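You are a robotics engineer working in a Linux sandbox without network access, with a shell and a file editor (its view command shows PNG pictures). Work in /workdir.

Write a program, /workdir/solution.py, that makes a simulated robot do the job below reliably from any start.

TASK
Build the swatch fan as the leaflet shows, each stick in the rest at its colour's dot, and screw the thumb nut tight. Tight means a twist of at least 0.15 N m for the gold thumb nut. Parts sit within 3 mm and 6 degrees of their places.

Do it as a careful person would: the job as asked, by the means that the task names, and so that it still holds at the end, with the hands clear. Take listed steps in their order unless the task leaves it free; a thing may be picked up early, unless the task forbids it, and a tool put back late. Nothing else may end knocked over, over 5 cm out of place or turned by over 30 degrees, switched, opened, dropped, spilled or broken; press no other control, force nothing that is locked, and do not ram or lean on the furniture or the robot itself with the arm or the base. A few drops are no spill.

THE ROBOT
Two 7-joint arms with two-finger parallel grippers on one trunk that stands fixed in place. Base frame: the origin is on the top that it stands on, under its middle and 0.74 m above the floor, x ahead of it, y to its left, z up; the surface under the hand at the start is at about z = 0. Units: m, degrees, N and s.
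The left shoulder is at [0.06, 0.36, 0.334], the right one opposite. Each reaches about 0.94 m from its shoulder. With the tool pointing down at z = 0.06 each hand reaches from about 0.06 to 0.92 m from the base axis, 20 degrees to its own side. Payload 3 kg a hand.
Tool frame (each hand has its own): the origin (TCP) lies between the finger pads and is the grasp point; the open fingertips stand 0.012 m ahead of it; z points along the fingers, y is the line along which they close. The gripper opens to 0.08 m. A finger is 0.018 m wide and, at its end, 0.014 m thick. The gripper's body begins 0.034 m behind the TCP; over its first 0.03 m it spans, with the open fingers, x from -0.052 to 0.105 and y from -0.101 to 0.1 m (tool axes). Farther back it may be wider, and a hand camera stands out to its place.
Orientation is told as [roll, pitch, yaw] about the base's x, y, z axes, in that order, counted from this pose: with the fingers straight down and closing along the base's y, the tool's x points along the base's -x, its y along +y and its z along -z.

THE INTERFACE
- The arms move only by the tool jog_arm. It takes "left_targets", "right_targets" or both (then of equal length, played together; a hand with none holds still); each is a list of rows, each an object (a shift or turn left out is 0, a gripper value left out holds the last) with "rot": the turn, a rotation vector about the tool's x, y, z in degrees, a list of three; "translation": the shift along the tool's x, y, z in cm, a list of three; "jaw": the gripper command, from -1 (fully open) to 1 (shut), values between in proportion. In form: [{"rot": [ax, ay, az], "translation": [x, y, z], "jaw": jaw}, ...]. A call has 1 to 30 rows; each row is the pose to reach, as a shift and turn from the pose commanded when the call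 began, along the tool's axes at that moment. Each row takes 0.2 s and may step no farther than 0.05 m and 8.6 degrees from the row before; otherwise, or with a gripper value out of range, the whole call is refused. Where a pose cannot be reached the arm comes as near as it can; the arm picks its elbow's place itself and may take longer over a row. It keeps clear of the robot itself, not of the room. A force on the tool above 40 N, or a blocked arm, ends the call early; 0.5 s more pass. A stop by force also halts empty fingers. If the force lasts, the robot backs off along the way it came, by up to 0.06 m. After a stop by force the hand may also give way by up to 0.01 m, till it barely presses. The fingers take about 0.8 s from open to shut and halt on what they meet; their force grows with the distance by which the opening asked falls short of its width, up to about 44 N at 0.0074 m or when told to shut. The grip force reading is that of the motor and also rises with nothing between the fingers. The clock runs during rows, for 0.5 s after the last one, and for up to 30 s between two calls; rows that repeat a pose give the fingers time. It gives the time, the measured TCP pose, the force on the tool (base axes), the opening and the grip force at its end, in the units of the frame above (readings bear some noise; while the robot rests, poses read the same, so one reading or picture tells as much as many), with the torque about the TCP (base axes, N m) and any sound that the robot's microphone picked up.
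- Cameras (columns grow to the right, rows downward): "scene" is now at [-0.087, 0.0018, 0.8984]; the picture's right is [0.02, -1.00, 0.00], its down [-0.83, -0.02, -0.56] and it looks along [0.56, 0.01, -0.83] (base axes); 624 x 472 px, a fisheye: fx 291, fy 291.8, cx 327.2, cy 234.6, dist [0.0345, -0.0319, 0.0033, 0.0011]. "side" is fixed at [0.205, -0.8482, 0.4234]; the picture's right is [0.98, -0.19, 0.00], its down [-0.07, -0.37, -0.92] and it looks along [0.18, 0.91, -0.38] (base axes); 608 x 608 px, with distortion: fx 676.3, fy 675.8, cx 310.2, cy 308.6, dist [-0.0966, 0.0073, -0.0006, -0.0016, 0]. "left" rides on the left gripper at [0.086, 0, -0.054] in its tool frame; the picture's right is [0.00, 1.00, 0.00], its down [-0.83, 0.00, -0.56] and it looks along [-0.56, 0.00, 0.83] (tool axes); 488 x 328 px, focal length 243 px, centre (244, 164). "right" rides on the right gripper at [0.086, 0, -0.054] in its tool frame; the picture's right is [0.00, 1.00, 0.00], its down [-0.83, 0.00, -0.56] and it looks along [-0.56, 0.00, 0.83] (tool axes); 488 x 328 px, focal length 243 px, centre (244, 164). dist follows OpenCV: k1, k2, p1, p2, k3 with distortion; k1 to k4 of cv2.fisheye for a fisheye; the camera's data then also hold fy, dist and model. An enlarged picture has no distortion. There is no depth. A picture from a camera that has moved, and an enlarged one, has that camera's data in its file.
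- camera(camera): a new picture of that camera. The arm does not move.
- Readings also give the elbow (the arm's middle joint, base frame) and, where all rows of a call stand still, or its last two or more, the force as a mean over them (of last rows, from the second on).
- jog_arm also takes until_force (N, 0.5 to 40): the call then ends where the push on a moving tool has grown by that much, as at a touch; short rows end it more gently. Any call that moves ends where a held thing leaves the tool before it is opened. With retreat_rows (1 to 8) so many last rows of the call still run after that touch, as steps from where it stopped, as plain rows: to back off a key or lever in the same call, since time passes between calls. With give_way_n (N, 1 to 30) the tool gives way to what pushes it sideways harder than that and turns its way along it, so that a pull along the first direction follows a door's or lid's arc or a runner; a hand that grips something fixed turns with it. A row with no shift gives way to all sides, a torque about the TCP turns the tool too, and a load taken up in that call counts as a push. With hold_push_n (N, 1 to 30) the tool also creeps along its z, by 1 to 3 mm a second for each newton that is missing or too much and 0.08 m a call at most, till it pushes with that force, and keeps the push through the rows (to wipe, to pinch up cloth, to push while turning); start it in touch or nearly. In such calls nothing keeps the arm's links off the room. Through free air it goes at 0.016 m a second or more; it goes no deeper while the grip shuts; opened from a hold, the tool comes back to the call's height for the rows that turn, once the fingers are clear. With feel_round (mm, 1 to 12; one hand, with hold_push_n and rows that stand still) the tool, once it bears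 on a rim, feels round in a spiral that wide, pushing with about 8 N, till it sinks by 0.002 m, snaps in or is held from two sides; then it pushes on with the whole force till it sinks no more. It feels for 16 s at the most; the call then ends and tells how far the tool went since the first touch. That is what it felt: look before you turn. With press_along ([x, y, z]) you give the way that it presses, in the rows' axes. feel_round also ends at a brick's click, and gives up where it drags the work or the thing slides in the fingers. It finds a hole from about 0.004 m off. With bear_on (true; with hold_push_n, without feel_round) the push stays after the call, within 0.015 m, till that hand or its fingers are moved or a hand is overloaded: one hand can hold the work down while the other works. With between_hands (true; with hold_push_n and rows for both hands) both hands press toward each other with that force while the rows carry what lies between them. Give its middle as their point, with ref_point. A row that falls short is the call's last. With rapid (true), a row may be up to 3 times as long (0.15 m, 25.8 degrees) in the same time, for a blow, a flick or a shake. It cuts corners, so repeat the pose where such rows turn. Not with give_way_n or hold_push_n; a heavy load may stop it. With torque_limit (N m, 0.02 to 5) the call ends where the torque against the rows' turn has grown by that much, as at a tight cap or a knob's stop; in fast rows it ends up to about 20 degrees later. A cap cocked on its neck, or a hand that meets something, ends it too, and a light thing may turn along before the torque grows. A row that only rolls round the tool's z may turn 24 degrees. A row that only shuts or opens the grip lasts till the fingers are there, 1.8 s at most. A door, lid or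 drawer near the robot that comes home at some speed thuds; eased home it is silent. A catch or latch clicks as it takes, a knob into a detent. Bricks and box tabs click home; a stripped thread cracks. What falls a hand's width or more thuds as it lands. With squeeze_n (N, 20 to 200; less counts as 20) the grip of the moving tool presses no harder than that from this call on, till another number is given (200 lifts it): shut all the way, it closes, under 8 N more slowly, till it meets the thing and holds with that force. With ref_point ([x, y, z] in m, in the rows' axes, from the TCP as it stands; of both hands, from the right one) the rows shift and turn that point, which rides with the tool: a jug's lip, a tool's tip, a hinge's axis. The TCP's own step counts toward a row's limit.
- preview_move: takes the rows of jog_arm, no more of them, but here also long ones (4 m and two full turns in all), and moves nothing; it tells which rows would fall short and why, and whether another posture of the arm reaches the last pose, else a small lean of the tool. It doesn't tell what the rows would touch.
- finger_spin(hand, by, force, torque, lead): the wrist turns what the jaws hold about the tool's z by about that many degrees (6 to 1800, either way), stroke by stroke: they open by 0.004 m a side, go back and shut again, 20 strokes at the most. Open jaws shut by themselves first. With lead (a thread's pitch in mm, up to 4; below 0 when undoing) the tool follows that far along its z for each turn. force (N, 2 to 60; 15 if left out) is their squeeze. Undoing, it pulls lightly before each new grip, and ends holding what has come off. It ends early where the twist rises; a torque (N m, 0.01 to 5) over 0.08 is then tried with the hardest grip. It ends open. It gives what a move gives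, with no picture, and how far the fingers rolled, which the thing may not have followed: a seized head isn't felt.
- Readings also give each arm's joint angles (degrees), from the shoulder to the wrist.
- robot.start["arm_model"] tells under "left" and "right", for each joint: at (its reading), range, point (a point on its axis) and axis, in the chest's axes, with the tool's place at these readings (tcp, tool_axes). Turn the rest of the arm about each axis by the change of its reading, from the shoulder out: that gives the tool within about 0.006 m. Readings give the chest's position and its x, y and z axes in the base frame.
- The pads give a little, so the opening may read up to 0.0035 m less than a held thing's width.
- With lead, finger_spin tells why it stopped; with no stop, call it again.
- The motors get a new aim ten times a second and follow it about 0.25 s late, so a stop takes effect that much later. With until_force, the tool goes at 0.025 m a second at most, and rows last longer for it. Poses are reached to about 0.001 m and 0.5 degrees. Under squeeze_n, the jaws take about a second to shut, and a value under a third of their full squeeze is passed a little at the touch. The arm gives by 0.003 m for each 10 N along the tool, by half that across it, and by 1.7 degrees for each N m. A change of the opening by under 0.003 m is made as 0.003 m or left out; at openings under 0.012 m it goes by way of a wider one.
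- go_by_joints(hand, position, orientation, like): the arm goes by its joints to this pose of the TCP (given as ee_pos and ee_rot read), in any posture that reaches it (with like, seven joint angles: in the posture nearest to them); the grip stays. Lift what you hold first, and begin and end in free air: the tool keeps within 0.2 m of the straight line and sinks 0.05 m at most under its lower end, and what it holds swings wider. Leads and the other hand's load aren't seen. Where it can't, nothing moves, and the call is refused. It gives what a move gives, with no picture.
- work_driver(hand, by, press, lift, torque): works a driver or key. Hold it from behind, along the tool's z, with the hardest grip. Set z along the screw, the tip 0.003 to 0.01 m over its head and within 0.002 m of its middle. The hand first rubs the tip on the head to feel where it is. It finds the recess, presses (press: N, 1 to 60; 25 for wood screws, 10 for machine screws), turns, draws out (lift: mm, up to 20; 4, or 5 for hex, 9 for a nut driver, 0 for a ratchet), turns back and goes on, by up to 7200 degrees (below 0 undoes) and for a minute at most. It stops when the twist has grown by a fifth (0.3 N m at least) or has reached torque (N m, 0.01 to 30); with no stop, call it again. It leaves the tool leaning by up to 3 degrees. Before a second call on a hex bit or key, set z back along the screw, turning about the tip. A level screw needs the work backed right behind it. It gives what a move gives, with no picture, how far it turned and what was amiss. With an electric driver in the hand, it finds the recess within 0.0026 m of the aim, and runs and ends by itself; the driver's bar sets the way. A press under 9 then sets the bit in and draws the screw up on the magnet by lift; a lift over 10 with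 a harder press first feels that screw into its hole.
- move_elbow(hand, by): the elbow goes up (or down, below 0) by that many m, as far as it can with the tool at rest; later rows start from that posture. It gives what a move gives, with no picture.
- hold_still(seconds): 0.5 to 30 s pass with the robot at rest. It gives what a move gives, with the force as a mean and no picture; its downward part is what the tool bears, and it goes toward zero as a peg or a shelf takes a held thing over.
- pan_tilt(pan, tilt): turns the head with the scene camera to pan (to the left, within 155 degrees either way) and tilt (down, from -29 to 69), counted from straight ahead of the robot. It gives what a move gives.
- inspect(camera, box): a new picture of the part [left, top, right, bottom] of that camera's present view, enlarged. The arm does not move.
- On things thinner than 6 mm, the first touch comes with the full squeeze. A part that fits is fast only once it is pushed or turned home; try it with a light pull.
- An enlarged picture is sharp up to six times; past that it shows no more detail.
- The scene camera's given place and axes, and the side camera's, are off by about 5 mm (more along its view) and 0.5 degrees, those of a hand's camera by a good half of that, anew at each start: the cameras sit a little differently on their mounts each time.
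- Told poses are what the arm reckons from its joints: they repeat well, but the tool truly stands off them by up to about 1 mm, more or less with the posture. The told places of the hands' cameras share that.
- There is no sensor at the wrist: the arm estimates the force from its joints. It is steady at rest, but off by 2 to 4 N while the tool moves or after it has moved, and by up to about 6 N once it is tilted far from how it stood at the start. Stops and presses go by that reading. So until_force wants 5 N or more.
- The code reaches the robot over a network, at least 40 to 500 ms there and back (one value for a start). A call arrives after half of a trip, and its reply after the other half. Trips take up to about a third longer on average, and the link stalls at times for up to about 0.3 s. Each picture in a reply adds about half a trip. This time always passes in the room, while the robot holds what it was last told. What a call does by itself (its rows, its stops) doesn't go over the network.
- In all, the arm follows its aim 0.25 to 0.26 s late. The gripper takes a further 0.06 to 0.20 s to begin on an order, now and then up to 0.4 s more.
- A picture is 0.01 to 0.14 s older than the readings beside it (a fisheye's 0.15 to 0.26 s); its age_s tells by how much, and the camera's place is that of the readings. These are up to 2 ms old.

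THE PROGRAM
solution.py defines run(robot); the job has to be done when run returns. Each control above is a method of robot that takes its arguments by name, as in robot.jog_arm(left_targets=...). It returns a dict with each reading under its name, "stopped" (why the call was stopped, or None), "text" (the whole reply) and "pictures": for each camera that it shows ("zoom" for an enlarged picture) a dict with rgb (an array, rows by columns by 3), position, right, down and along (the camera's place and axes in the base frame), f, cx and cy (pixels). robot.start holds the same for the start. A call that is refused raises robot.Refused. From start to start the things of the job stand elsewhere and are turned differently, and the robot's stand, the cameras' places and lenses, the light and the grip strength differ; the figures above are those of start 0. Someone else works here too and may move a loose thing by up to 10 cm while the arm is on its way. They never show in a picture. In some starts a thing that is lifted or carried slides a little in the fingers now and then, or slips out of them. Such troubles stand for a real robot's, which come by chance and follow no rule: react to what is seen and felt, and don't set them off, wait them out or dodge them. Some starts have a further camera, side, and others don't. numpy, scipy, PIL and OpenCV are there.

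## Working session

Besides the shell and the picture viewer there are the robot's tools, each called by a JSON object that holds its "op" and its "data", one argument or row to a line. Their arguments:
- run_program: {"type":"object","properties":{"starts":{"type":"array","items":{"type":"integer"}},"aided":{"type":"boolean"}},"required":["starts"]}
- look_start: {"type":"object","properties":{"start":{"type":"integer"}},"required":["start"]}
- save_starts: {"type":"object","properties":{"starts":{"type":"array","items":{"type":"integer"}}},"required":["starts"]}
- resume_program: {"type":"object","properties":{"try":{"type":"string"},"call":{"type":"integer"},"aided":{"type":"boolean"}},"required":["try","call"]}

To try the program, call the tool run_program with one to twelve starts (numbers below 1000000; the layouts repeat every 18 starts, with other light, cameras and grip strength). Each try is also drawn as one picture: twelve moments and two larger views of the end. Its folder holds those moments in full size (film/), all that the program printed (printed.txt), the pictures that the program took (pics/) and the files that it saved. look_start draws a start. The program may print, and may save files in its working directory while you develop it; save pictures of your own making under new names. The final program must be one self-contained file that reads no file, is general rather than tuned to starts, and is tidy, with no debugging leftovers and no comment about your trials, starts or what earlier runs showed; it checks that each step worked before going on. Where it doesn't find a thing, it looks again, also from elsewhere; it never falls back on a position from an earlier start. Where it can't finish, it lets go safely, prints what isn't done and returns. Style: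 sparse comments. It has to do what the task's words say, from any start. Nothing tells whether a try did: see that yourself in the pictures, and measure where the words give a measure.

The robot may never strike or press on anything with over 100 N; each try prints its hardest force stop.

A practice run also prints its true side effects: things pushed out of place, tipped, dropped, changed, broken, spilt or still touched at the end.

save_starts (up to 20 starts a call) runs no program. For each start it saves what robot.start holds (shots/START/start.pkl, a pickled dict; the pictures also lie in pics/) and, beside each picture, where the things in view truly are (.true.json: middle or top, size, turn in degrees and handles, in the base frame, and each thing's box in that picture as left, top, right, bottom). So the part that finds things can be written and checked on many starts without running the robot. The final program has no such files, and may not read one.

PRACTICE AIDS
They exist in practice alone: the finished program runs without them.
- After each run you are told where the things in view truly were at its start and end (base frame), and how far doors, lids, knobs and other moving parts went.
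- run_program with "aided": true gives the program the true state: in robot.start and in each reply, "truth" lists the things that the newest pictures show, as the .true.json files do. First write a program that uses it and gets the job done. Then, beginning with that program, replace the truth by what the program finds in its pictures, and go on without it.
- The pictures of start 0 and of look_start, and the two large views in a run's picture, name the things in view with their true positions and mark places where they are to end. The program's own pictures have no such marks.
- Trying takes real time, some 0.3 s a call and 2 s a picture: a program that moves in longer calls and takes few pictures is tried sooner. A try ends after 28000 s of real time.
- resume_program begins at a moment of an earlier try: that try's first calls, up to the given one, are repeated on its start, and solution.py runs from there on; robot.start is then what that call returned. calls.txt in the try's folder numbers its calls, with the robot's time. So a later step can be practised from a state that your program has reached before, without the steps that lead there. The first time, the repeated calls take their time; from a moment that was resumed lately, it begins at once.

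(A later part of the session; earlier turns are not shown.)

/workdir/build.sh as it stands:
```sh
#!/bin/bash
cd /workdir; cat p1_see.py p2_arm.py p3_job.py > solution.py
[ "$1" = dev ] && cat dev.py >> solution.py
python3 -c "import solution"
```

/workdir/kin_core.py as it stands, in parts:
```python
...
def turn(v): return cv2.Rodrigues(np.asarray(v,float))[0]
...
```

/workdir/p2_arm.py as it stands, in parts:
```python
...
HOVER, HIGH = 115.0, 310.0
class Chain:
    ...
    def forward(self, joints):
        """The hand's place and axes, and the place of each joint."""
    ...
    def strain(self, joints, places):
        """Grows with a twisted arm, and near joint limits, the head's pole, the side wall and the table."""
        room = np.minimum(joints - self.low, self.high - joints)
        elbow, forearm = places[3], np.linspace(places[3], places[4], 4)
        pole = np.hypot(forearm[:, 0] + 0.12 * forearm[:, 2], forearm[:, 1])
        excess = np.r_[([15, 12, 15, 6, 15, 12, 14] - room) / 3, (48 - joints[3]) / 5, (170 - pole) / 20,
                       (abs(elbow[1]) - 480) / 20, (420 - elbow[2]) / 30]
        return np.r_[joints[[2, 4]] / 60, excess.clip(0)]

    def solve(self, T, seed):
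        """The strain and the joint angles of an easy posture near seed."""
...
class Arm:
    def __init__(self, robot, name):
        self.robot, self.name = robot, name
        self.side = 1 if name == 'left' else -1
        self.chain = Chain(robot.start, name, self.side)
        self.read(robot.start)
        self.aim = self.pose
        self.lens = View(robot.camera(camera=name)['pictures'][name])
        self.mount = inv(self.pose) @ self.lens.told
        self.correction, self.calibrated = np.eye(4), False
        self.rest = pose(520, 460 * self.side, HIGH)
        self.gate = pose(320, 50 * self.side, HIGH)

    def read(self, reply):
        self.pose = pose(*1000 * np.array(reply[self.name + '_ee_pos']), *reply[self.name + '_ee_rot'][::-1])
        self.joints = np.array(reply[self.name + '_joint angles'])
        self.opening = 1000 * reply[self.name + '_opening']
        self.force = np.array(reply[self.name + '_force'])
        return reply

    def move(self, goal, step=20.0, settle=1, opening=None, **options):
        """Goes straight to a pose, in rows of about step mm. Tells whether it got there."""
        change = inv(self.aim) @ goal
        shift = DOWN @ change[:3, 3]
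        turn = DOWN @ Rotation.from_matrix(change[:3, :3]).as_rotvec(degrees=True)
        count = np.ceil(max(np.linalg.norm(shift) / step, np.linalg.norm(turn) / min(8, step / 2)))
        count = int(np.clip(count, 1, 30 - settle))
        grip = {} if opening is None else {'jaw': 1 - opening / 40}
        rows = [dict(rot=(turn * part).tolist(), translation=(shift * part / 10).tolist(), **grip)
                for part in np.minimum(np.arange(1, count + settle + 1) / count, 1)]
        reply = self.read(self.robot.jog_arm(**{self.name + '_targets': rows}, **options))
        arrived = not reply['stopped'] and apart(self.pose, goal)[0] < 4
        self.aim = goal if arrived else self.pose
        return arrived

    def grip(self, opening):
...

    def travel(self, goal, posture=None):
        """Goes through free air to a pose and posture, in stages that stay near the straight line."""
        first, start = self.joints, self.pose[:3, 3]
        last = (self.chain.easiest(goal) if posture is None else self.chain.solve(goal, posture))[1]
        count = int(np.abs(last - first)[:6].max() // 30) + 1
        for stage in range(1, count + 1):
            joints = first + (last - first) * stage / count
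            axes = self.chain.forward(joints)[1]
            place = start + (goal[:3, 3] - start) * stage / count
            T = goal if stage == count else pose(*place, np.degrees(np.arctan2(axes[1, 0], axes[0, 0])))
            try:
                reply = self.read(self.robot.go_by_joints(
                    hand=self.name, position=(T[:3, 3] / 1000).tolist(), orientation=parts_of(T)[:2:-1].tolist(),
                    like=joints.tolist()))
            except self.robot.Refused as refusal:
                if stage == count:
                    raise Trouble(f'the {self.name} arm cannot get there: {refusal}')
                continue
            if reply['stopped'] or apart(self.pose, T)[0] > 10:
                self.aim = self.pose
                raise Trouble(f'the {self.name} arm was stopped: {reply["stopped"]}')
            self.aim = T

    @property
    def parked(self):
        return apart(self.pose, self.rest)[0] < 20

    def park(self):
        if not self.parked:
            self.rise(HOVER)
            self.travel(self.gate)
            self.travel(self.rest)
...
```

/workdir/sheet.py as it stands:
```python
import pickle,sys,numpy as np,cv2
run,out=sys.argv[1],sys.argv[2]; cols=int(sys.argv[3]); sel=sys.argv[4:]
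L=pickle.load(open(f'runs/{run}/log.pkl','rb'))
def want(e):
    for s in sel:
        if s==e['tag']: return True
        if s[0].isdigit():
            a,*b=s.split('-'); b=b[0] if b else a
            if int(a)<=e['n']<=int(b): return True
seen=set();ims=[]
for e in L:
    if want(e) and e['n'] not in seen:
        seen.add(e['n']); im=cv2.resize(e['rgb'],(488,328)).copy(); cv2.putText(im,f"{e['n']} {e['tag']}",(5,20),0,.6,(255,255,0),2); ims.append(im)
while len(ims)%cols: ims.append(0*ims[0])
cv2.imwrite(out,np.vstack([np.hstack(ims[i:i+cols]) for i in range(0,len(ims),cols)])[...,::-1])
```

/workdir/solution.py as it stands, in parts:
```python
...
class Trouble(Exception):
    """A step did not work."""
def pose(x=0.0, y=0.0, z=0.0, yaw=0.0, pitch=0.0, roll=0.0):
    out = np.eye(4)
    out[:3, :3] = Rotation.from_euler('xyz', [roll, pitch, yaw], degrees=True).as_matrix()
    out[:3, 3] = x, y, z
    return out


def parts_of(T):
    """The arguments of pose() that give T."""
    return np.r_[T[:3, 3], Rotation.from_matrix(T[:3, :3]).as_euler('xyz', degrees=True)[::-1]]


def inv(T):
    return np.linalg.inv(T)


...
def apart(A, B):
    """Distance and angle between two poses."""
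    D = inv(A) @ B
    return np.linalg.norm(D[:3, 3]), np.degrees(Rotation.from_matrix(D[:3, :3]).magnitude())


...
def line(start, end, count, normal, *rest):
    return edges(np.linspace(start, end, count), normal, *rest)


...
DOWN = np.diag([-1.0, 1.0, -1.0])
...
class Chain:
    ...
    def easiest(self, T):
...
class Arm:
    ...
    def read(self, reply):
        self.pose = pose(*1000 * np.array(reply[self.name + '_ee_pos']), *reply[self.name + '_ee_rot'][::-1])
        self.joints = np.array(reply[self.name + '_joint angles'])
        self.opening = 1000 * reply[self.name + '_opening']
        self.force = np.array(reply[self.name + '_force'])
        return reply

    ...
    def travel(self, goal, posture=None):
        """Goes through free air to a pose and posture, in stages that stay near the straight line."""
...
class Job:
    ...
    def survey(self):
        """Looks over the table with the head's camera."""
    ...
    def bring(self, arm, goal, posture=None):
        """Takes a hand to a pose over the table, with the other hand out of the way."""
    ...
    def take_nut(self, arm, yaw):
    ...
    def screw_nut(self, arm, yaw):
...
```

```bash
cd /workdir && cat runs/009_start3/printed.txt | cut -c1-330
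```

```text
  # 3 go_by_joints left 382.0 [0.4533, 0.3231, 0.3099] [0.2, 0.0, 0.2] [6.9, -25.3, -1.4, 148.0, -0.9, 57.3, 6.3] F [0.3, 1.7, 1.3] 0.0152 0.1 None
  # 4 go_by_joints left 383.4 [0.3866, 0.1864, 0.3104] [0.2, 0.0, 0.2] [26.2, -30.3, 1.8, 151.9, 0.8, 58.5, 27.5] F [-0.5, 2.9, 0.7] 0.0152 0.1 None
  # 5 go_by_joints left 384.9 [0.3195, 0.0495, 0.3092] [0.3, 0.0, 0.1] [48.2, -23.4, 1.8, 146.4, 0.7, 57.2, 49.7] F [0.0, 2.0, 1.8] 0.0152 0.0 None
  # 6 go_by_joints left 386.7 [0.3065, -0.0902, 0.2448] [0.2, 0.1, 0.1] [58.2, 0.6, 3.1, 131.6, -0.1, 48.0, 61.4] F [-1.3, 0.9, 1.6] 0.0152 0.2 None
  # 7 go_by_joints left 388.3 [0.2928, -0.2289, 0.1801] [0.3, 0.1, 0.1] [66.1, 24.8, 2.6, 107.7, -1.5, 47.8, 69.5] F [1.0, 1.5, 1.3] 0.0152 0.1 None
PRE [ 275. -381.  115.    0.] every row is in reach
PRE [ 275. -381.   23.    0.] every row is in reach
PRE [ 275. -381.  115.  -30.] every row is in reach
PRE [ 275. -381.   23.  -30.] every row is in reach
PRE [ 275. -381.  115.  -60.] every row is in reach
PRE [ 275. -381.   23.  -60.] every row is in reach
PRE [ 275. -381.  115.  -90.] every row is in reach
PRE [ 275. -381.   23.  -90.] every row is in reach
PRE [ 275. -381.  115.   30.] every row is in reach
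PRE [ 275. -381.   23.   30.] every row is in reach
PRE [ 275. -381.  115.  180.] left hand would fall short: row 1 (row 1: the arm would meet the other arm; short by 0.119 m and 129.0 degrees; another posture of the arm reaches the last pose)
PRE [ 275. -381.   23.  180.] left hand would fall short: row 1 (row 1: the arm would meet the other arm; short by 0.157 m and 129.0 degrees; another posture of the arm reaches the last pose)
PRE [ 255. -381.   23.    0.] left hand would fall short: row 1 (row 1: the arm would meet the robot's body; short by 0.083 m and 0.0 degrees; no clear posture reaches the last pose from here; it does with the tool turned by [-21.0, 21.0, 0.0] degrees about the base axes)
PRE [ 255. -381.   23.  -45.] every row is in reach
PRE [ 255. -381.   23.  -90.] left hand would fall short: row 1 (row 1: the arm would meet the robot's body; short by 0.039 m and 16.0 degrees; no clear posture reaches the last pose from here; it does with the tool turned by [-11.0, 11.0, 0.0] degrees about the base axes)
PRE [ 235. -381.   23.    0.] left hand would fall short: row 1 (row 1: the arm would meet the robot's body; short by 0.099 m and 0.0 degrees; no clear posture reaches the last pose from here)
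PRE [ 235. -381.   23.  -45.] left hand would fall short: row 1 (row 1: the arm would meet the robot's body; short by 0.016 m and 3.0 degrees; no clear posture reaches the last pose from here; it does with the tool turned by [-11.0, 11.0, 0.0] degrees about the base axes)
PRE [ 235. -381.   23.  -90.] left hand would fall short: row 1 (row 1: the arm would meet the robot's body; short by 0.079 m and 32.0 degrees; no clear posture reaches the last pose from here)
PRE [ 215. -381.   23.    0.] left hand would fall short: row 1 (row 1: the arm would meet the robot's body; short by 0.115 m and 0.0 degrees; no clear posture reaches the last pose from here)
PRE [ 215. -381.   23.  -45.] left hand would fall short: row 1 (row 1: the arm would meet the robot's body; short by 0.065 m and 13.0 degrees; no clear posture reaches the last pose from here; it does with the tool turned by [-21.0, 21.0, 0.0] degrees about the base axes)
PRE [ 215. -381.   23.  -90.] left hand would fall short: row 1 (row 1: the arm would meet the robot's body; short by 0.101 m and 39.0 degrees; no clear posture reaches the last pose from here)
(np.float64(1.7886335570313457e-05), array([ 73.72,  56.46,   0.18,  63.16,  -0.18,  60.38, -16.09]))
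  # 8 go_by_joints REFUSED it found no way there; nothing moved
  # 9 go_by_joints REFUSED it found no way there; nothing moved
the left arm cannot get there: it found no way there; nothing moved
(np.float64(0.00042427496338713513), array([73.28, 56.46,  0.89, 63.16, -0.86, 60.38, 14.2 ]))
  # 10 go_by_joints REFUSED it found no way there; nothing moved
  # 11 go_by_joints REFUSED it found no way there; nothing moved
the left arm cannot get there: it found no way there; nothing moved
(np.float64(6.996548137543719e-05), array([73.61, 56.46,  0.36, 63.17, -0.35, 60.38, 43.99]))
  # 12 go_by_joints REFUSED it found no way there; nothing moved
  # 13 go_by_joints REFUSED it found no way there; nothing moved
the left arm cannot get there: it found no way there; nothing moved
(np.float64(6.667488596361258e-10), array([73.84, 56.46, -0.  , 63.16, -0.  , 60.38, 73.84]))
  # 14 go_by_joints REFUSED it found no way there; nothing moved
  # 15 go_by_joints REFUSED it found no way there; nothing moved
the left arm cannot get there: it found no way there; nothing moved
```

```bash
cd /workdir && cat > exp1.py <<'E'
import re
def preview(robot,arm,*goals):
    rows=[]
    for goal in goals:
        change = inv(arm.aim) @ goal
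        shift = DOWN @ change[:3, 3]; turn = DOWN @ Rotation.from_matrix(change[:3, :3]).as_rotvec(degrees=True)
        rows.append(dict(rot=turn.tolist(),translation=(shift/10).tolist()))
    return robot._r.preview_move(**{arm.name+'_targets':rows})
def go(robot,arm,T,like=True):
    kw=dict(like=arm.chain.easiest(T)[1].tolist()) if like else {}
    try:
        arm.read(robot._r.go_by_joints(hand=arm.name,position=(T[:3,3]/1000).tolist(),orientation=parts_of(T)[:2:-1].tolist(),**kw)); arm.aim=T; return True
    except robot.Refused as e: return False
def _run(robot):
    j=Job(robot); arm=j.arms[0]
    j.bring(arm,pose(330,-229,150))
    print({k:v for k,v in preview(robot,arm,pose(215,-381,23)).items()})
    for yaw,pitch in ((0,0),(0,10),(0,20),(-45,0),(-90,0),(180,0)):
        if yaw==180: arm.travel(pose(330,-229,150,180))
        for z in (24,115):
            out=[]
            for y in (-210,-250,-290,-330,-370,-410):
                xs=list(range(330,150,-10))
                r=preview(robot,arm,*[pose(x,y,z,yaw,pitch) for x in xs])['text']
                m=re.search(r'row (\d+): the arm would (\w+ \w+ \S+ \w+)',r)
                out.append((xs[int(m[1])-1],m[2][-4:]) if m else r[:30])
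            print('jog',yaw,pitch,z,out)
    for yaw,pitch in ((180,0),(0,0),(0,15)):
        for y in (-250,-305,-381):
            res=[]
            for x in (330,300,285,270,255,240,225):
                if not go(robot,arm,pose(x,y,115,yaw,pitch)): break
                res.append(x)
            print('gbj',yaw,pitch,y,res, 'back', go(robot,arm,pose(340,y,115,yaw,pitch)))
E
./build.sh dev; cat exp1.py >> solution.py
```

```text
(no output)
```

{"op": "resume_program", "data": {
  "try": "007_start3",
  "call": 266
}}

```text
start 3: the program ran to its end; ended at 460 s after 130 calls; force stops 0; side effects: none; picture: runs/010_start3/film.png
truly, at the start (base frame, m): swatch stand middle [0.316, -0.042, 0.028], turned -84.0 degrees; purple display stick middle [0.324, 0.211, 0.019], turned -93.0 degrees; blue display stick middle [0.285, -0.303, 0.019], turned -89.0 degrees; teal display stick middle [0.286, -0.345, 0.019], turned -89.0 degrees; green display stick middle [0.328, 0.294, 0.019], turned -93.0 degrees; yellow display stick middle [0.322, 0.169, 0.019], turned -93.0 degrees; orange display stick middle [0.285, -0.261, 0.019], turned -89.0 degrees; red display stick middle [0.326, 0.252, 0.019], turned -93.0 degrees; gold thumb nut middle [0.275, -0.381, 0.015], turned 102.0 degrees; swatch fan leaflet middle [0.562, -0.161, 0.133], turned -86.0 degrees; parts board middle [0.286, -0.324, 0.009], turned -89.0 degrees
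truly, at the end (base frame, m): swatch stand middle [0.316, -0.041, 0.028], turned -84.0 degrees; purple display stick middle [0.272, 0.012, 0.026], turned -9.0 degrees; blue display stick middle [0.296, 0.003, 0.029], turned -34.0 degrees; teal display stick middle [0.314, -0.015, 0.032], turned -59.0 degrees; green display stick middle [0.322, -0.04, 0.035], turned -84.0 degrees; yellow display stick middle [0.32, -0.065, 0.038], turned -109.0 degrees; orange display stick middle [0.307, -0.087, 0.041], turned -134.0 degrees; red display stick middle [0.285, -0.102, 0.044], turned -159.0 degrees; gold thumb nut middle [0.275, -0.381, 0.015], turned 102.0 degrees; parts board middle [0.286, -0.324, 0.009], turned -89.0 degrees; swatch fan leaflet middle [0.562, -0.161, 0.133], turned -86.0 degrees
2] F [0.8, 1.4, 1.9] 0.0152 0.0 None
{'stopped': None, 'text': "left hand would fall short: row 1 (row 1: the arm would meet the robot's body; short by 0.103 m and 0.0 degrees; no clear posture reaches the last pose from here)", 'left hand would fall short': "row 1 (row 1: the arm would meet the robot's body; short by 0.103 m and 0.0 degrees; no clear posture reaches the last pose from here)", 'pictures': {}}
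jog 0 0 24 [(160, 'body'), (200, 'body'), (250, 'body'), (260, 'body'), (260, ' arm'), 'left hand would fall short: ro']
jog 0 0 115 [(160, ' arm'), (180, ' arm'), (200, ' arm'), (230, ' arm'), (250, ' arm'), 'left hand would fall short: ro']
jog 0 10 24 ['every row is in reach', (180, 'body'), (230, 'body'), (250, 'body'), (250, 'body'), 'left hand would fall short: ro']
jog 0 10 115 ['every row is in reach', (160, 'body'), (180, ' arm'), (210, ' arm'), (220, ' arm'), 'left hand would fall short: ro']
jog 0 20 24 ['every row is in reach', (170, 'body'), (220, 'body'), (230, 'body'), 'left hand would fall short: ro', 'left hand would fall short: ro']
jog 0 20 115 ['every row is in reach', 'every row is in reach', (160, ' arm'), (190, ' arm'), (190, ' arm'), 'left hand would fall short: ro']
jog -45 0 24 [(200, 'body'), (230, 'body'), (240, 'body'), (230, 'body'), (240, ' arm'), 'left hand would fall short: ro']
jog -45 0 115 [(180, 'body'), (220, ' arm'), (230, 'body'), (230, 'body'), (250, ' arm'), 'left hand would fall short: ro']
jog -90 0 24 ['every row is in reach', (200, 'body'), (240, 'body'), (260, 'body'), (260, 'body'), 'left hand would fall short: ro']
jog -90 0 115 [(160, ' arm'), (190, 'body'), (240, 'body'), (250, 'body'), (250, ' arm'), 'left hand would fall short: ro']
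  # 8 go_by_joints left 403.6 [0.3302, -0.2291, 0.15] [-0.1, 0.2, 180.0] [62.3, 29.8, 3.4, 104.7, -2.7, 45.6, -113.0] F [-0.1, 0.4, 1.2] 0.0152 0.2 None
jog 180 0 24 [(160, 'body'), (180, 'body'), (190, 'body'), (210, 'body'), (210, 'body'), 'left hand would fall short: ro']
jog 180 0 115 [(160, ' arm'), (180, ' arm'), (180, ' arm'), (220, ' arm'), (250, ' arm'), 'left hand would fall short: ro']
gbj 180 0 -250 [330, 300, 285, 270, 255] back True
gbj 180 0 -305 [330, 300] back True
gbj 180 0 -381 [330] back True
gbj 0 0 -250 [330, 300, 285, 270] back True
gbj 0 0 -305 [330, 300] back True
gbj 0 0 -381 [330] back True
gbj 0 15 -250 [330, 300, 285, 270, 255, 240] back True
gbj 0 15 -305 [330, 300, 285, 270, 255] back True
gbj 0 15 -381 [330, 300, 285, 270, 255] back False
```

```bash
cd /workdir && grep -v '^  #' runs/010_start3/printed.txt | cut -c1-430
```

```text
{'stopped': None, 'text': "left hand would fall short: row 1 (row 1: the arm would meet the robot's body; short by 0.103 m and 0.0 degrees; no clear posture reaches the last pose from here)", 'left hand would fall short': "row 1 (row 1: the arm would meet the robot's body; short by 0.103 m and 0.0 degrees; no clear posture reaches the last pose from here)", 'pictures': {}}
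jog 0 0 24 [(160, 'body'), (200, 'body'), (250, 'body'), (260, 'body'), (260, ' arm'), 'left hand would fall short: ro']
jog 0 0 115 [(160, ' arm'), (180, ' arm'), (200, ' arm'), (230, ' arm'), (250, ' arm'), 'left hand would fall short: ro']
jog 0 10 24 ['every row is in reach', (180, 'body'), (230, 'body'), (250, 'body'), (250, 'body'), 'left hand would fall short: ro']
jog 0 10 115 ['every row is in reach', (160, 'body'), (180, ' arm'), (210, ' arm'), (220, ' arm'), 'left hand would fall short: ro']
jog 0 20 24 ['every row is in reach', (170, 'body'), (220, 'body'), (230, 'body'), 'left hand would fall short: ro', 'left hand would fall short: ro']
jog 0 20 115 ['every row is in reach', 'every row is in reach', (160, ' arm'), (190, ' arm'), (190, ' arm'), 'left hand would fall short: ro']
jog -45 0 24 [(200, 'body'), (230, 'body'), (240, 'body'), (230, 'body'), (240, ' arm'), 'left hand would fall short: ro']
jog -45 0 115 [(180, 'body'), (220, ' arm'), (230, 'body'), (230, 'body'), (250, ' arm'), 'left hand would fall short: ro']
jog -90 0 24 ['every row is in reach', (200, 'body'), (240, 'body'), (260, 'body'), (260, 'body'), 'left hand would fall short: ro']
jog -90 0 115 [(160, ' arm'), (190, 'body'), (240, 'body'), (250, 'body'), (250, ' arm'), 'left hand would fall short: ro']
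jog 180 0 24 [(160, 'body'), (180, 'body'), (190, 'body'), (210, 'body'), (210, 'body'), 'left hand would fall short: ro']
jog 180 0 115 [(160, ' arm'), (180, ' arm'), (180, ' arm'), (220, ' arm'), (250, ' arm'), 'left hand would fall short: ro']
gbj 180 0 -250 [330, 300, 285, 270, 255] back True
gbj 180 0 -305 [330, 300] back True
gbj 180 0 -381 [330] back True
gbj 0 0 -250 [330, 300, 285, 270] back True
gbj 0 0 -305 [330, 300] back True
gbj 0 0 -381 [330] back True
gbj 0 15 -250 [330, 300, 285, 270, 255, 240] back True
gbj 0 15 -305 [330, 300, 285, 270, 255] back True
gbj 0 15 -381 [330, 300, 285, 270, 255] back False
```

```bash
cd /workdir && python3 - <<'E'
s=open('exp1.py').read()
s=s[:s.index('def _run')]+'''def _run(robot):
    j=Job(robot); arm=j.arms[1]
    j.bring(arm,pose(350,-330,150))
    short=lambda t: 'ok' if 'every row' in t else ('other' if 'another posture' in t else 'no')+':'+re.search(r'row \\d+: (.*?);',t)[1][-14:]
    for p in ((244,-376),(230,-321),(275,-381),(261,-327)):
        print(p,[(yaw,short(preview(robot,arm,pose(*p,23,yaw))['text'])) for yaw in (0,45,-45,90,-90,135,-135,179)])
        print('   ',[(yaw,round(arm.chain.easiest(pose(*p,23,yaw))[0])) for yaw in (0,45,-45,90,-90,135,-135,179)], arm.chain.easiest(pose(*p,23,179)))
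    for p in ((254,-334),(270,-278),(254,-292),(230,-340)):
        print(p,[(pitch,short(preview(robot,arm,pose(*p,24,0,pitch))['text']),round(arm.chain.easiest(pose(*p,24,0,pitch))[0])) for pitch in (0,10,20,30)])
    arm.park()
    left=j.arms[0]
    for park in ((520,-460,310),(480,-560,310),(560,-360,330),(430,-560,350),(600,-460,310)):
        arm.travel(pose(*park)); arm.rest=arm.pose
        j.bring(left,pose(330,-229,150,180))
        out=[]
        for z in (24,115):
            for y in (-330,-376):
                xs=list(range(330,150,-5))[8:]
                r=preview(robot,left,*[pose(x,y,z,180) for x in xs])['text']
                m=re.search(r'row (\\d+): the arm would (\\w+ \\w+ \\S+ \\w+)',r)
                out.append((xs[int(m[1])-1],m[2][-4:]) if m else r[:100])
        print('park',park,arm.joints,out)
'''
open('exp1.py','w').write(s)
E
./build.sh dev; cat exp1.py >> solution.py
```

```text
(no output)
```

{"op": "resume_program", "data": {
  "try": "007_start3",
  "call": 266
}}

```text
start 3: the program ran to its end; ended at 441 s after 97 calls; force stops 0; side effects: none; picture: runs/011_start3/film.png
truly, at the start (base frame, m): swatch stand middle [0.316, -0.042, 0.028], turned -84.0 degrees; purple display stick middle [0.324, 0.211, 0.019], turned -93.0 degrees; blue display stick middle [0.285, -0.303, 0.019], turned -89.0 degrees; teal display stick middle [0.286, -0.345, 0.019], turned -89.0 degrees; green display stick middle [0.328, 0.294, 0.019], turned -93.0 degrees; yellow display stick middle [0.322, 0.169, 0.019], turned -93.0 degrees; orange display stick middle [0.285, -0.261, 0.019], turned -89.0 degrees; red display stick middle [0.326, 0.252, 0.019], turned -93.0 degrees; gold thumb nut middle [0.275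, -0.381, 0.015], turned 102.0 degrees; swatch fan leaflet middle [0.562, -0.161, 0.133], turned -86.0 degrees; parts board middle [0.286, -0.324, 0.009], turned -89.0 degrees
truly, at the end (base frame, m): swatch stand middle [0.316, -0.041, 0.028], turned -84.0 degrees; purple display stick middle [0.272, 0.012, 0.026], turned -9.0 degrees; blue display stick middle [0.296, 0.003, 0.029], turned -34.0 degrees; teal display stick middle [0.314, -0.015, 0.032], turned -59.0 degrees; green display stick middle [0.322, -0.04, 0.035], turned -84.0 degrees; yellow display stick middle [0.32, -0.065, 0.038], turned -109.0 degrees; orange display stick middle [0.307, -0.087, 0.041], turned -134.0 degrees; red display stick middle [0.285, -0.102, 0.044], turned -159.0 degrees; gold thumb nut middle [0.275, -0.381, 0.015], turned 102.0 degrees; parts board middle [0.286, -0.324, 0.009], turned -89.0 degrees; swatch fan leaflet middle [0.562, -0.161, 0.133], turned -86.0 degrees
52 0.2 None
  # 18 go_by_joints left 418.8 [0.3867, 0.1862, 0.3099] [0.2, 0.0, 0.2] [26.4, -30.3, 1.7, 151.9, 0.7, 58.4, 27.6] F [0.7, 1.5, 1.8] 0.0152 0.1 None
  # 19 go_by_joints left 420.3 [0.32, 0.0495, 0.3097] [0.2, 0.0, 0.1] [48.3, -23.3, 1.8, 146.3, 0.7, 57.2, 49.7] F [0.7, 1.3, 2.7] 0.0152 0.1 None
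  # 20 go_by_joints left 423.1 [0.3248, -0.0903, 0.2297] [-0.2, 0.1, -90.3] [57.9, 3.5, 1.6, 130.6, 0.0, 46.1, -30.7] F [-0.9, 1.2, 1.6] 0.0152 0.1 None
  # 21 go_by_joints left 425.9 [0.3302, -0.2293, 0.1495] [-0.1, 0.0, -179.9] [63.0, 29.9, 2.6, 104.7, -1.9, 45.6, -113.3] F [-0.6, 1.8, 2.2] 0.0152 0.1 None
park (520, -460, 310) [-10.9 -11.7  -1.3 135.2  -0.2  56.4 -12.4] [(210, 'body'), (210, 'body'), (225, ' arm'), (255, ' arm')]
  # 22 go_by_joints right 428.8 [0.4808, -0.5594, 0.3098] [0.1, -0.1, 0.2] [-24.1, -12.5, -1.3, 136.1, -0.2, 56.4, -25.4] F [0.1, 0.1, 0.0] 0.0148 0.2 None
  # 23 go_by_joints left 429.7 [0.3303, -0.2291, 0.1496] [-0.1, 0.0, -179.8] [63.0, 29.8, 2.6, 104.7, -1.9, 45.6, -113.2] F [-0.6, 1.9, 2.1] 0.0152 0.1 None
park (480, -560, 310) [-24.1 -12.5  -1.3 136.1  -0.2  56.4 -25.4] [(210, 'body'), (210, 'body'), (240, ' arm'), (275, ' arm')]
  # 24 go_by_joints right 432.8 [0.5594, -0.3611, 0.3304] [0.0, 0.0, 0.0] [-1.5, -8.0, 1.3, 128.0, 0.2, 60.0, -0.3] F [-0.2, -1.0, -0.6] 0.0148 0.1 None
  # 25 go_by_joints left 433.8 [0.3303, -0.2292, 0.1496] [-0.1, 0.0, -179.8] [63.0, 29.8, 2.6, 104.7, -1.9, 45.6, -113.2] F [-0.3, 2.5, 2.2] 0.0152 0.1 None
park (560, -360, 330) [ -1.5  -8.    1.3 128.    0.2  60.   -0.3] [(210, 'body'), (210, 'body'), (205, ' arm'), (235, ' arm')]
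  # 26 go_by_joints right 436.4 [0.4297, -0.5611, 0.3507] [0.0, 0.0, 0.0] [-28.9, -22.9, 0.4, 139.7, 0.2, 63.2, -28.6] F [-0.1, 0.2, -1.6] 0.0148 0.1 None
  # 27 go_by_joints left 437.3 [0.3304, -0.2291, 0.1496] [-0.1, 0.0, -179.8] [63.0, 29.8, 2.6, 104.7, -1.9, 45.6, -113.2] F [-0.2, 2.3, 2.2] 0.0152 0.1 None
park (430, -560, 350) [-28.9 -22.9   0.4 139.7   0.2  63.2 -28.6] [(210, 'body'), (210, 'body'), (245, ' arm'), (280, ' arm')]
  # 28 go_by_joints right 439.6 [0.6004, -0.4598, 0.3091] [-0.1, 0.2, 0.1] [-20.7, 1.7, 10.3, 119.9, -0.5, 58.6, -10.2] F [0.7, -0.7, -1.4] 0.0148 0.1 None
  # 29 go_by_joints left 440.6 [0.3302, -0.2292, 0.1495] [-0.1, 0.0, -179.8] [63.0, 29.9, 2.6, 104.7, -1.9, 45.6, -113.2] F [0.0, 1.9, 2.3] 0.0152 0.1 None
park (600, -460, 310) [-20.7   1.7  10.3 119.9  -0.5  58.6 -10.2] [(210, 'body'), (210, 'body'), (240, ' arm'), (275, ' arm')]
```

```bash
cd /workdir && grep -v '^  #' runs/011_start3/printed.txt | cut -c1-430
```

```text
(244, -376) [(0, "no:e robot's body"), (45, 'other: the shoulder)'), (-45, 'other: the shoulder)'), (90, "no:e robot's body"), (-90, "no:e robot's body"), (135, "other:e robot's body"), (-135, "other:e robot's body"), (179, "other:e robot's body")]
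    [(0, 5), (45, 5), (-45, 5), (90, 5), (-90, 5), (135, 11), (-135, 5), (179, 5)] (np.float64(4.593199786753924), array([ 38.46,  15.78, -18.55, 168.7 , 126.44,   6.18,  74.96]))
(230, -321) [(0, 'no: the shoulder)'), (45, "no:e robot's body"), (-45, "no:e robot's body"), (90, "no:e robot's body"), (-90, "no:e robot's body"), (135, "no:e robot's body"), (-135, "other:e robot's body"), (179, "other:e robot's body")]
    [(0, 12), (45, 5), (-45, 5), (90, 5), (-90, 5), (135, 12), (-135, 5), (179, 5)] (np.float64(5.018933687971752), array([ 52.85,  15.48, -15.87, 168.9 , 132.2 ,   5.66,  86.19]))
(275, -381) [(0, 'ok'), (45, 'ok'), (-45, 'ok'), (90, "other:e robot's body"), (-90, "other:e robot's body"), (135, 'ok'), (-135, 'ok'), (179, 'other: the shoulder)')]
    [(0, 4), (45, 4), (-45, 4), (90, 4), (-90, 4), (135, 10), (-135, 4), (179, 4)] (np.float64(3.6418354001399726), array([ 45.82,  17.09, -26.21, 167.53, 111.41,   8.02,  90.02]))
(261, -327) [(0, "no:e robot's body"), (45, 'other: the shoulder)'), (-45, 'other: the shoulder)'), (90, "no:e robot's body"), (-90, "no:e robot's body"), (135, "other:e robot's body"), (-135, "other:e robot's body"), (179, "other:e robot's body")]
    [(0, 4), (45, 4), (-45, 4), (90, 4), (-90, 4), (135, 9), (-135, 4), (179, 4)] (np.float64(3.949277250083649), array([ 59.58,  16.64, -24.61, 168.25, 116.52,   7.67, 100.16]))
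(254, -334) [(0, "no:e robot's body", 10), (10, "no:e robot's body", 5), (20, 'ok', 3), (30, 'ok', 0)]
(270, -278) [(0, 'ok', 3), (10, 'ok', 2), (20, 'ok', 1), (30, 'ok', 0)]
(254, -292) [(0, 'no: the shoulder)', 4), (10, 'ok', 4), (20, 'ok', 2), (30, 'ok', 0)]
(230, -340) [(0, 'no: the shoulder)', 12), (10, "no:e robot's body", 20), (20, "no:e robot's body", 5), (30, 'ok', 2)]
park (520, -460, 310) [-10.9 -11.7  -1.3 135.2  -0.2  56.4 -12.4] [(210, 'body'), (210, 'body'), (225, ' arm'), (255, ' arm')]
park (480, -560, 310) [-24.1 -12.5  -1.3 136.1  -0.2  56.4 -25.4] [(210, 'body'), (210, 'body'), (240, ' arm'), (275, ' arm')]
park (560, -360, 330) [ -1.5  -8.    1.3 128.    0.2  60.   -0.3] [(210, 'body'), (210, 'body'), (205, ' arm'), (235, ' arm')]
park (430, -560, 350) [-28.9 -22.9   0.4 139.7   0.2  63.2 -28.6] [(210, 'body'), (210, 'body'), (245, ' arm'), (280, ' arm')]
park (600, -460, 310) [-20.7   1.7  10.3 119.9  -0.5  58.6 -10.2] [(210, 'body'), (210, 'body'), (240, ' arm'), (275, ' arm')]
```

```bash
cd /workdir
python3 - <<'E'
s=open('p2_arm.py').read()
a=s.index('    def travel'); b=s.index('    @property')
s=s[:a]+'''    def swing(self, T, joints):
        """Goes to a pose by the joints. Tells whether the robot found a way."""
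        try:
            reply = self.read(self.robot.go_by_joints(
                hand=self.name, position=(T[:3, 3] / 1000).tolist(), orientation=parts_of(T)[:2:-1].tolist(),
                like=joints.tolist()))
        except self.robot.Refused:
            return False
        return self.arrived(reply, T)

    def travel(self, goal, posture=None):
        """Goes through free air to a pose and posture, in stages that stay near the straight line."""
        first, start = self.joints, parts_of(self.pose)
        last = (self.chain.easiest(goal) if posture is None else self.chain.solve(goal, posture))[1]
        count = int(np.max(np.abs(last - first) / [30, 30, 40, 30, 40, 40, 120])) + 1
        for part in np.arange(1, count + 1) / count:
            joints = first + (last - first) * part
            stage = start + (parts_of(goal) - start) * part
            if part < 1:
                axes = self.chain.forward(joints)[1]
                stage[3] = np.degrees(np.arctan2(axes[1, 0], axes[0, 0]))
            there = self.swing(pose(*stage), joints) or not self.stopped and self.move(pose(*stage), 15)
            if self.stopped or part == 1 and not there:
                raise Trouble(f'the {self.name} arm did not get to its goal')

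'''+s[b:]
s=s.replace('''        reply = self.read(self.robot.jog_arm(**{self.name + '_targets': rows}, **options))
        arrived = not reply['stopped'] and apart(self.pose, goal)[0] < 4
        self.aim = goal if arrived else self.pose
        return arrived
''','''        return self.arrived(self.read(self.robot.jog_arm(**{self.name + '_targets': rows}, **options)), goal)
''')
s=s.replace('''        self.force = np.array(reply[self.name + '_force'])
        return reply
''','''        self.force = np.array(reply[self.name + '_force'])
        self.stopped = reply['stopped']
        return reply

    def arrived(self, reply, goal):
        there = not reply['stopped'] and max(apart(self.pose, goal)) < 3
        self.aim = goal if there else self.pose
        return there
''')
s=s.replace("self.rest = pose(520, 460 * self.side, HIGH)","self.rest = pose(570, 360 * self.side, HIGH + 20)")
s=s.replace('''        excess = np.r_[([15, 12, 15, 6, 15, 12, 14] - room) / 3, (48 - joints[3]) / 5, (170 - pole) / 20,
''','''        shoulder = np.linalg.norm(places[4][:2] - self.points[0, :2] * [1, -1])
        excess = np.r_[([15, 12, 15, 6, 15, 12, 14] - room) / 3, (48 - joints[3]) / 5, (170 - pole) / 20,
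                       (190 - shoulder) / 5,
''')
open('p2_arm.py','w').write(s)
E
cat > exp1.py <<'E'
def _run(robot):
    j=Job(robot); j.seated=7; j.survey(); arm=j.arms[0]
    arm.correction=pose(-1.11,1.4,1.79,-0.09,0.03,0.02); arm.calibrated=True
    j.take_nut(arm,180); j.screw_nut(arm,-90)
E
./build.sh dev; cat exp1.py >> solution.py
```

```text
(no output)
```

{"op": "resume_program", "data": {
  "try": "007_start3",
  "call": 266
}}

```text
start 3: the program ran to its end; ended at 414 s after 25 calls; force stops 0; side effects: none; picture: runs/012_start3/film.png
truly, at the start (base frame, m): swatch stand middle [0.316, -0.042, 0.028], turned -84.0 degrees; purple display stick middle [0.324, 0.211, 0.019], turned -93.0 degrees; blue display stick middle [0.285, -0.303, 0.019], turned -89.0 degrees; teal display stick middle [0.286, -0.345, 0.019], turned -89.0 degrees; green display stick middle [0.328, 0.294, 0.019], turned -93.0 degrees; yellow display stick middle [0.322, 0.169, 0.019], turned -93.0 degrees; orange display stick middle [0.285, -0.261, 0.019], turned -89.0 degrees; red display stick middle [0.326, 0.252, 0.019], turned -93.0 degrees; gold thumb nut middle [0.275, -0.381, 0.015], turned 102.0 degrees; swatch fan leaflet middle [0.562, -0.161, 0.133], turned -86.0 degrees; parts board middle [0.286, -0.324, 0.009], turned -89.0 degrees
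truly, at the end (base frame, m): swatch stand middle [0.316, -0.041, 0.028], turned -84.0 degrees; purple display stick middle [0.272, 0.012, 0.026], turned -9.0 degrees; blue display stick middle [0.296, 0.003, 0.029], turned -34.0 degrees; teal display stick middle [0.314, -0.015, 0.032], turned -59.0 degrees; green display stick middle [0.322, -0.04, 0.035], turned -84.0 degrees; yellow display stick middle [0.32, -0.065, 0.038], turned -109.0 degrees; orange display stick middle [0.307, -0.087, 0.041], turned -134.0 degrees; red display stick middle [0.285, -0.102, 0.044], turned -159.0 degrees; gold thumb nut middle [0.275, -0.381, 0.015], turned 102.0 degrees; parts board middle [0.286, -0.324, 0.009], turned -89.0 degrees; swatch fan leaflet middle [0.562, -0.161, 0.133], turned -86.0 degrees
.5, -25.4, -2.0, 148.0, -1.3, 57.3, 6.4] F [0.1, -0.3, 0.0] 0.0148 0.0 None
  # 9 go_by_joints right 391.4 [0.3867, -0.1863, 0.3099] [-0.2, 0.0, 0.1] [26.3, -30.2, 1.7, 151.9, 0.8, 58.4, 27.2] F [-0.7, -2.3, 0.0] 0.0148 0.2 None
  # 10 go_by_joints right 393.0 [0.3194, -0.0494, 0.3104] [-0.3, 0.0, 0.1] [49.4, -23.4, 0.8, 146.3, 0.1, 57.3, 49.9] F [-0.4, -0.3, -0.3] 0.0148 0.0 None
  # 11 go_by_joints right 394.7 [0.4447, -0.2056, 0.3197] [0.0, 0.1, 0.1] [21.9, -22.2, 0.0, 143.8, 0.0, 58.6, 21.8] F [-1.3, -0.7, 0.1] 0.0148 0.0 None
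  # 12 go_by_joints right 396.2 [0.5698, -0.3608, 0.3293] [0.0, 0.2, 0.1] [0.5, -6.1, -0.6, 126.0, -0.1, 60.3, -0.2] F [-0.6, -1.6, 0.1] 0.0148 0.1 None
   survey {'orange': array([286., -42.,  20., -44.]), 'red': array([277., -41.,  20., -69.]), 'blue': array([279., -42.,  20.,  58.]), 'teal': array([281., -42.,  20.,  32.]), 'nut': array([ 281., -369.,   20.,    0.]), 'stand': array([273., -40.,   0.,   6.]), 'yellow': array([285., -42.,  20., -19.]), 'green': array([281., -41.,  20.,   7.]), 'purple': array([272., -40.,  20.,  80.])}
  # 18 go_by_joints left 403.5 [0.4448, 0.2047, 0.3205] [0.1, 0.0, 0.1] [21.6, -22.3, 0.4, 143.7, 0.0, 58.6, 22.1] F [0.4, 1.1, 0.5] 0.0152 0.0 None
  # 19 go_by_joints left 405.1 [0.3196, 0.0499, 0.3104] [0.2, 0.0, 0.1] [48.4, -23.5, 1.7, 146.4, 0.6, 57.2, 49.7] F [2.4, 2.7, 0.3] 0.0152 0.0 None
  # 20 go_by_joints left 407.2 [0.3067, -0.0899, 0.2449] [0.0, 0.0, -60.2] [57.3, 0.6, 4.0, 131.7, -0.1, 47.8, 1.2] F [1.0, 1.7, 1.3] 0.0152 0.1 None
  # 21 go_by_joints left 409.2 [0.2937, -0.2296, 0.1802] [-0.1, 0.1, -120.2] [56.9, 25.5, 12.5, 107.4, -7.2, 48.0, -47.2] F [-0.5, 2.3, 1.7] 0.0152 0.1 None
  # 22 go_by_joints REFUSED it found no way there; nothing moved
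  # 23 jog_arm left 412.4 [0.2814, -0.3686, 0.1144] [0.0, -0.1, -179.9]  F [-1.2, 2.2, 1.3] 0.0152 0.1 None
  # 24 jog_arm left 414.1 [0.2813, -0.3687, 0.1153] [0.0, -0.1, -179.9]  F [-1.2, 2.0, 0.5] 0.0382 0.1 None
Traceback (most recent call last):
  File "solution.py", line 817, in run
    try: _run(SPY)
         ~~~~^^^^^
  File "solution.py", line 823, in _run
    j.take_nut(arm,180); j.screw_nut(arm,-90)
    ~~~~~~~~~~^^^^^^^^^
  File "solution.py", line 719, in take_nut
    self.see_nut(arm.look())
    ~~~~~~~~~~~~^^^^^^^^^^^^
  File "solution.py", line 801, in g
    r = f(*a, **k); show(r, *a); return r
  File "solution.py", line 708, in see_nut
    raise Trouble('the nut is not in view')
<run_path>.Trouble: the nut is not in view
```

```bash
cd /workdir && cat runs/012_start3/printed.txt | cut -c1-630; python3 sheet.py 012_start3 m0.png 4 0-999
```

```text
  # 3 go_by_joints left 382.0 [0.4533, 0.3231, 0.3101] [0.2, 0.0, 0.2] [6.8, -25.4, -1.3, 148.0, -0.9, 57.3, 6.3] F [0.5, 1.6, 0.5] 0.0152 0.1 None
  # 4 go_by_joints left 383.4 [0.3867, 0.1856, 0.3098] [0.2, 0.0, 0.2] [26.2, -30.2, 1.9, 151.9, 0.9, 58.4, 27.5] F [-0.5, 3.0, 0.5] 0.0152 0.1 None
  # 5 go_by_joints left 384.9 [0.32, 0.0494, 0.31] [0.2, 0.0, 0.1] [48.4, -23.4, 1.7, 146.3, 0.6, 57.3, 49.7] F [-0.1, 2.1, 1.4] 0.0152 0.1 None
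  # 6 go_by_joints left 386.6 [0.4448, 0.205, 0.3205] [0.0, 0.2, 0.1] [21.6, -22.3, 0.3, 143.7, 0.2, 58.7, 21.9] F [-2.3, -0.9, 0.9] 0.0152 0.0 None
  # 7 go_by_joints left 388.3 [0.5702, 0.3608, 0.3303] [0.0, 0.2, 0.1] [0.1, -6.1, -0.2, 125.9, -0.1, 60.3, 0.1] F [0.2, 0.3, 0.4] 0.0152 0.1 None
  # 8 go_by_joints right 389.9 [0.4532, -0.3229, 0.3105] [-0.3, -0.1, 0.1] [7.5, -25.4, -2.0, 148.0, -1.3, 57.3, 6.4] F [0.1, -0.3, 0.0] 0.0148 0.0 None
  # 9 go_by_joints right 391.4 [0.3867, -0.1863, 0.3099] [-0.2, 0.0, 0.1] [26.3, -30.2, 1.7, 151.9, 0.8, 58.4, 27.2] F [-0.7, -2.3, 0.0] 0.0148 0.2 None
  # 10 go_by_joints right 393.0 [0.3194, -0.0494, 0.3104] [-0.3, 0.0, 0.1] [49.4, -23.4, 0.8, 146.3, 0.1, 57.3, 49.9] F [-0.4, -0.3, -0.3] 0.0148 0.0 None
  # 11 go_by_joints right 394.7 [0.4447, -0.2056, 0.3197] [0.0, 0.1, 0.1] [21.9, -22.2, 0.0, 143.8, 0.0, 58.6, 21.8] F [-1.3, -0.7, 0.1] 0.0148 0.0 None
  # 12 go_by_joints right 396.2 [0.5698, -0.3608, 0.3293] [0.0, 0.2, 0.1] [0.5, -6.1, -0.6, 126.0, -0.1, 60.3, -0.2] F [-0.6, -1.6, 0.1] 0.0148 0.1 None
   survey {'orange': array([286., -42.,  20., -44.]), 'red': array([277., -41.,  20., -69.]), 'blue': array([279., -42.,  20.,  58.]), 'teal': array([281., -42.,  20.,  32.]), 'nut': array([ 281., -369.,   20.,    0.]), 'stand': array([273., -40.,   0.,   6.]), 'yellow': array([285., -42.,  20., -19.]), 'green': array([281., -41.,  20.,   7.]), 'purple': array([272., -40.,  20.,  80.])}
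  # 18 go_by_joints left 403.5 [0.4448, 0.2047, 0.3205] [0.1, 0.0, 0.1] [21.6, -22.3, 0.4, 143.7, 0.0, 58.6, 22.1] F [0.4, 1.1, 0.5] 0.0152 0.0 None
  # 19 go_by_joints left 405.1 [0.3196, 0.0499, 0.3104] [0.2, 0.0, 0.1] [48.4, -23.5, 1.7, 146.4, 0.6, 57.2, 49.7] F [2.4, 2.7, 0.3] 0.0152 0.0 None
  # 20 go_by_joints left 407.2 [0.3067, -0.0899, 0.2449] [0.0, 0.0, -60.2] [57.3, 0.6, 4.0, 131.7, -0.1, 47.8, 1.2] F [1.0, 1.7, 1.3] 0.0152 0.1 None
  # 21 go_by_joints left 409.2 [0.2937, -0.2296, 0.1802] [-0.1, 0.1, -120.2] [56.9, 25.5, 12.5, 107.4, -7.2, 48.0, -47.2] F [-0.5, 2.3, 1.7] 0.0152 0.1 None
  # 22 go_by_joints REFUSED it found no way there; nothing moved
  # 23 jog_arm left 412.4 [0.2814, -0.3686, 0.1144] [0.0, -0.1, -179.9]  F [-1.2, 2.2, 1.3] 0.0152 0.1 None
  # 24 jog_arm left 414.1 [0.2813, -0.3687, 0.1153] [0.0, -0.1, -179.9]  F [-1.2, 2.0, 0.5] 0.0382 0.1 None
Traceback (most recent call last):
  File "solution.py", line 817, in run
    try: _run(SPY)
         ~~~~^^^^^
  File "solution.py", line 823, in _run
    j.take_nut(arm,180); j.screw_nut(arm,-90)
    ~~~~~~~~~~^^^^^^^^^
  File "solution.py", line 719, in take_nut
    self.see_nut(arm.look())
    ~~~~~~~~~~~~^^^^^^^^^^^^
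  File "solution.py", line 801, in g
    r = f(*a, **k); show(r, *a); return r
  File "solution.py", line 708, in see_nut
    raise Trouble('the nut is not in view')
<run_path>.Trouble: the nut is not in view
Traceback (most recent call last):
  File "/workdir/sheet.py", line 15, in <module>
    cv2.imwrite(out,np.vstack([np.hstack(ims[i:i+cols]) for i in range(0,len(ims),cols)])[...,::-1])
                    ~~~~~~~~~^^^^^^^^^^^^^^^^^^^^^^^^^^^^^^^^^^^^^^^^^^^^^^^^^^^^^^^^^^^^
ValueError: need at least one array to concatenate
```

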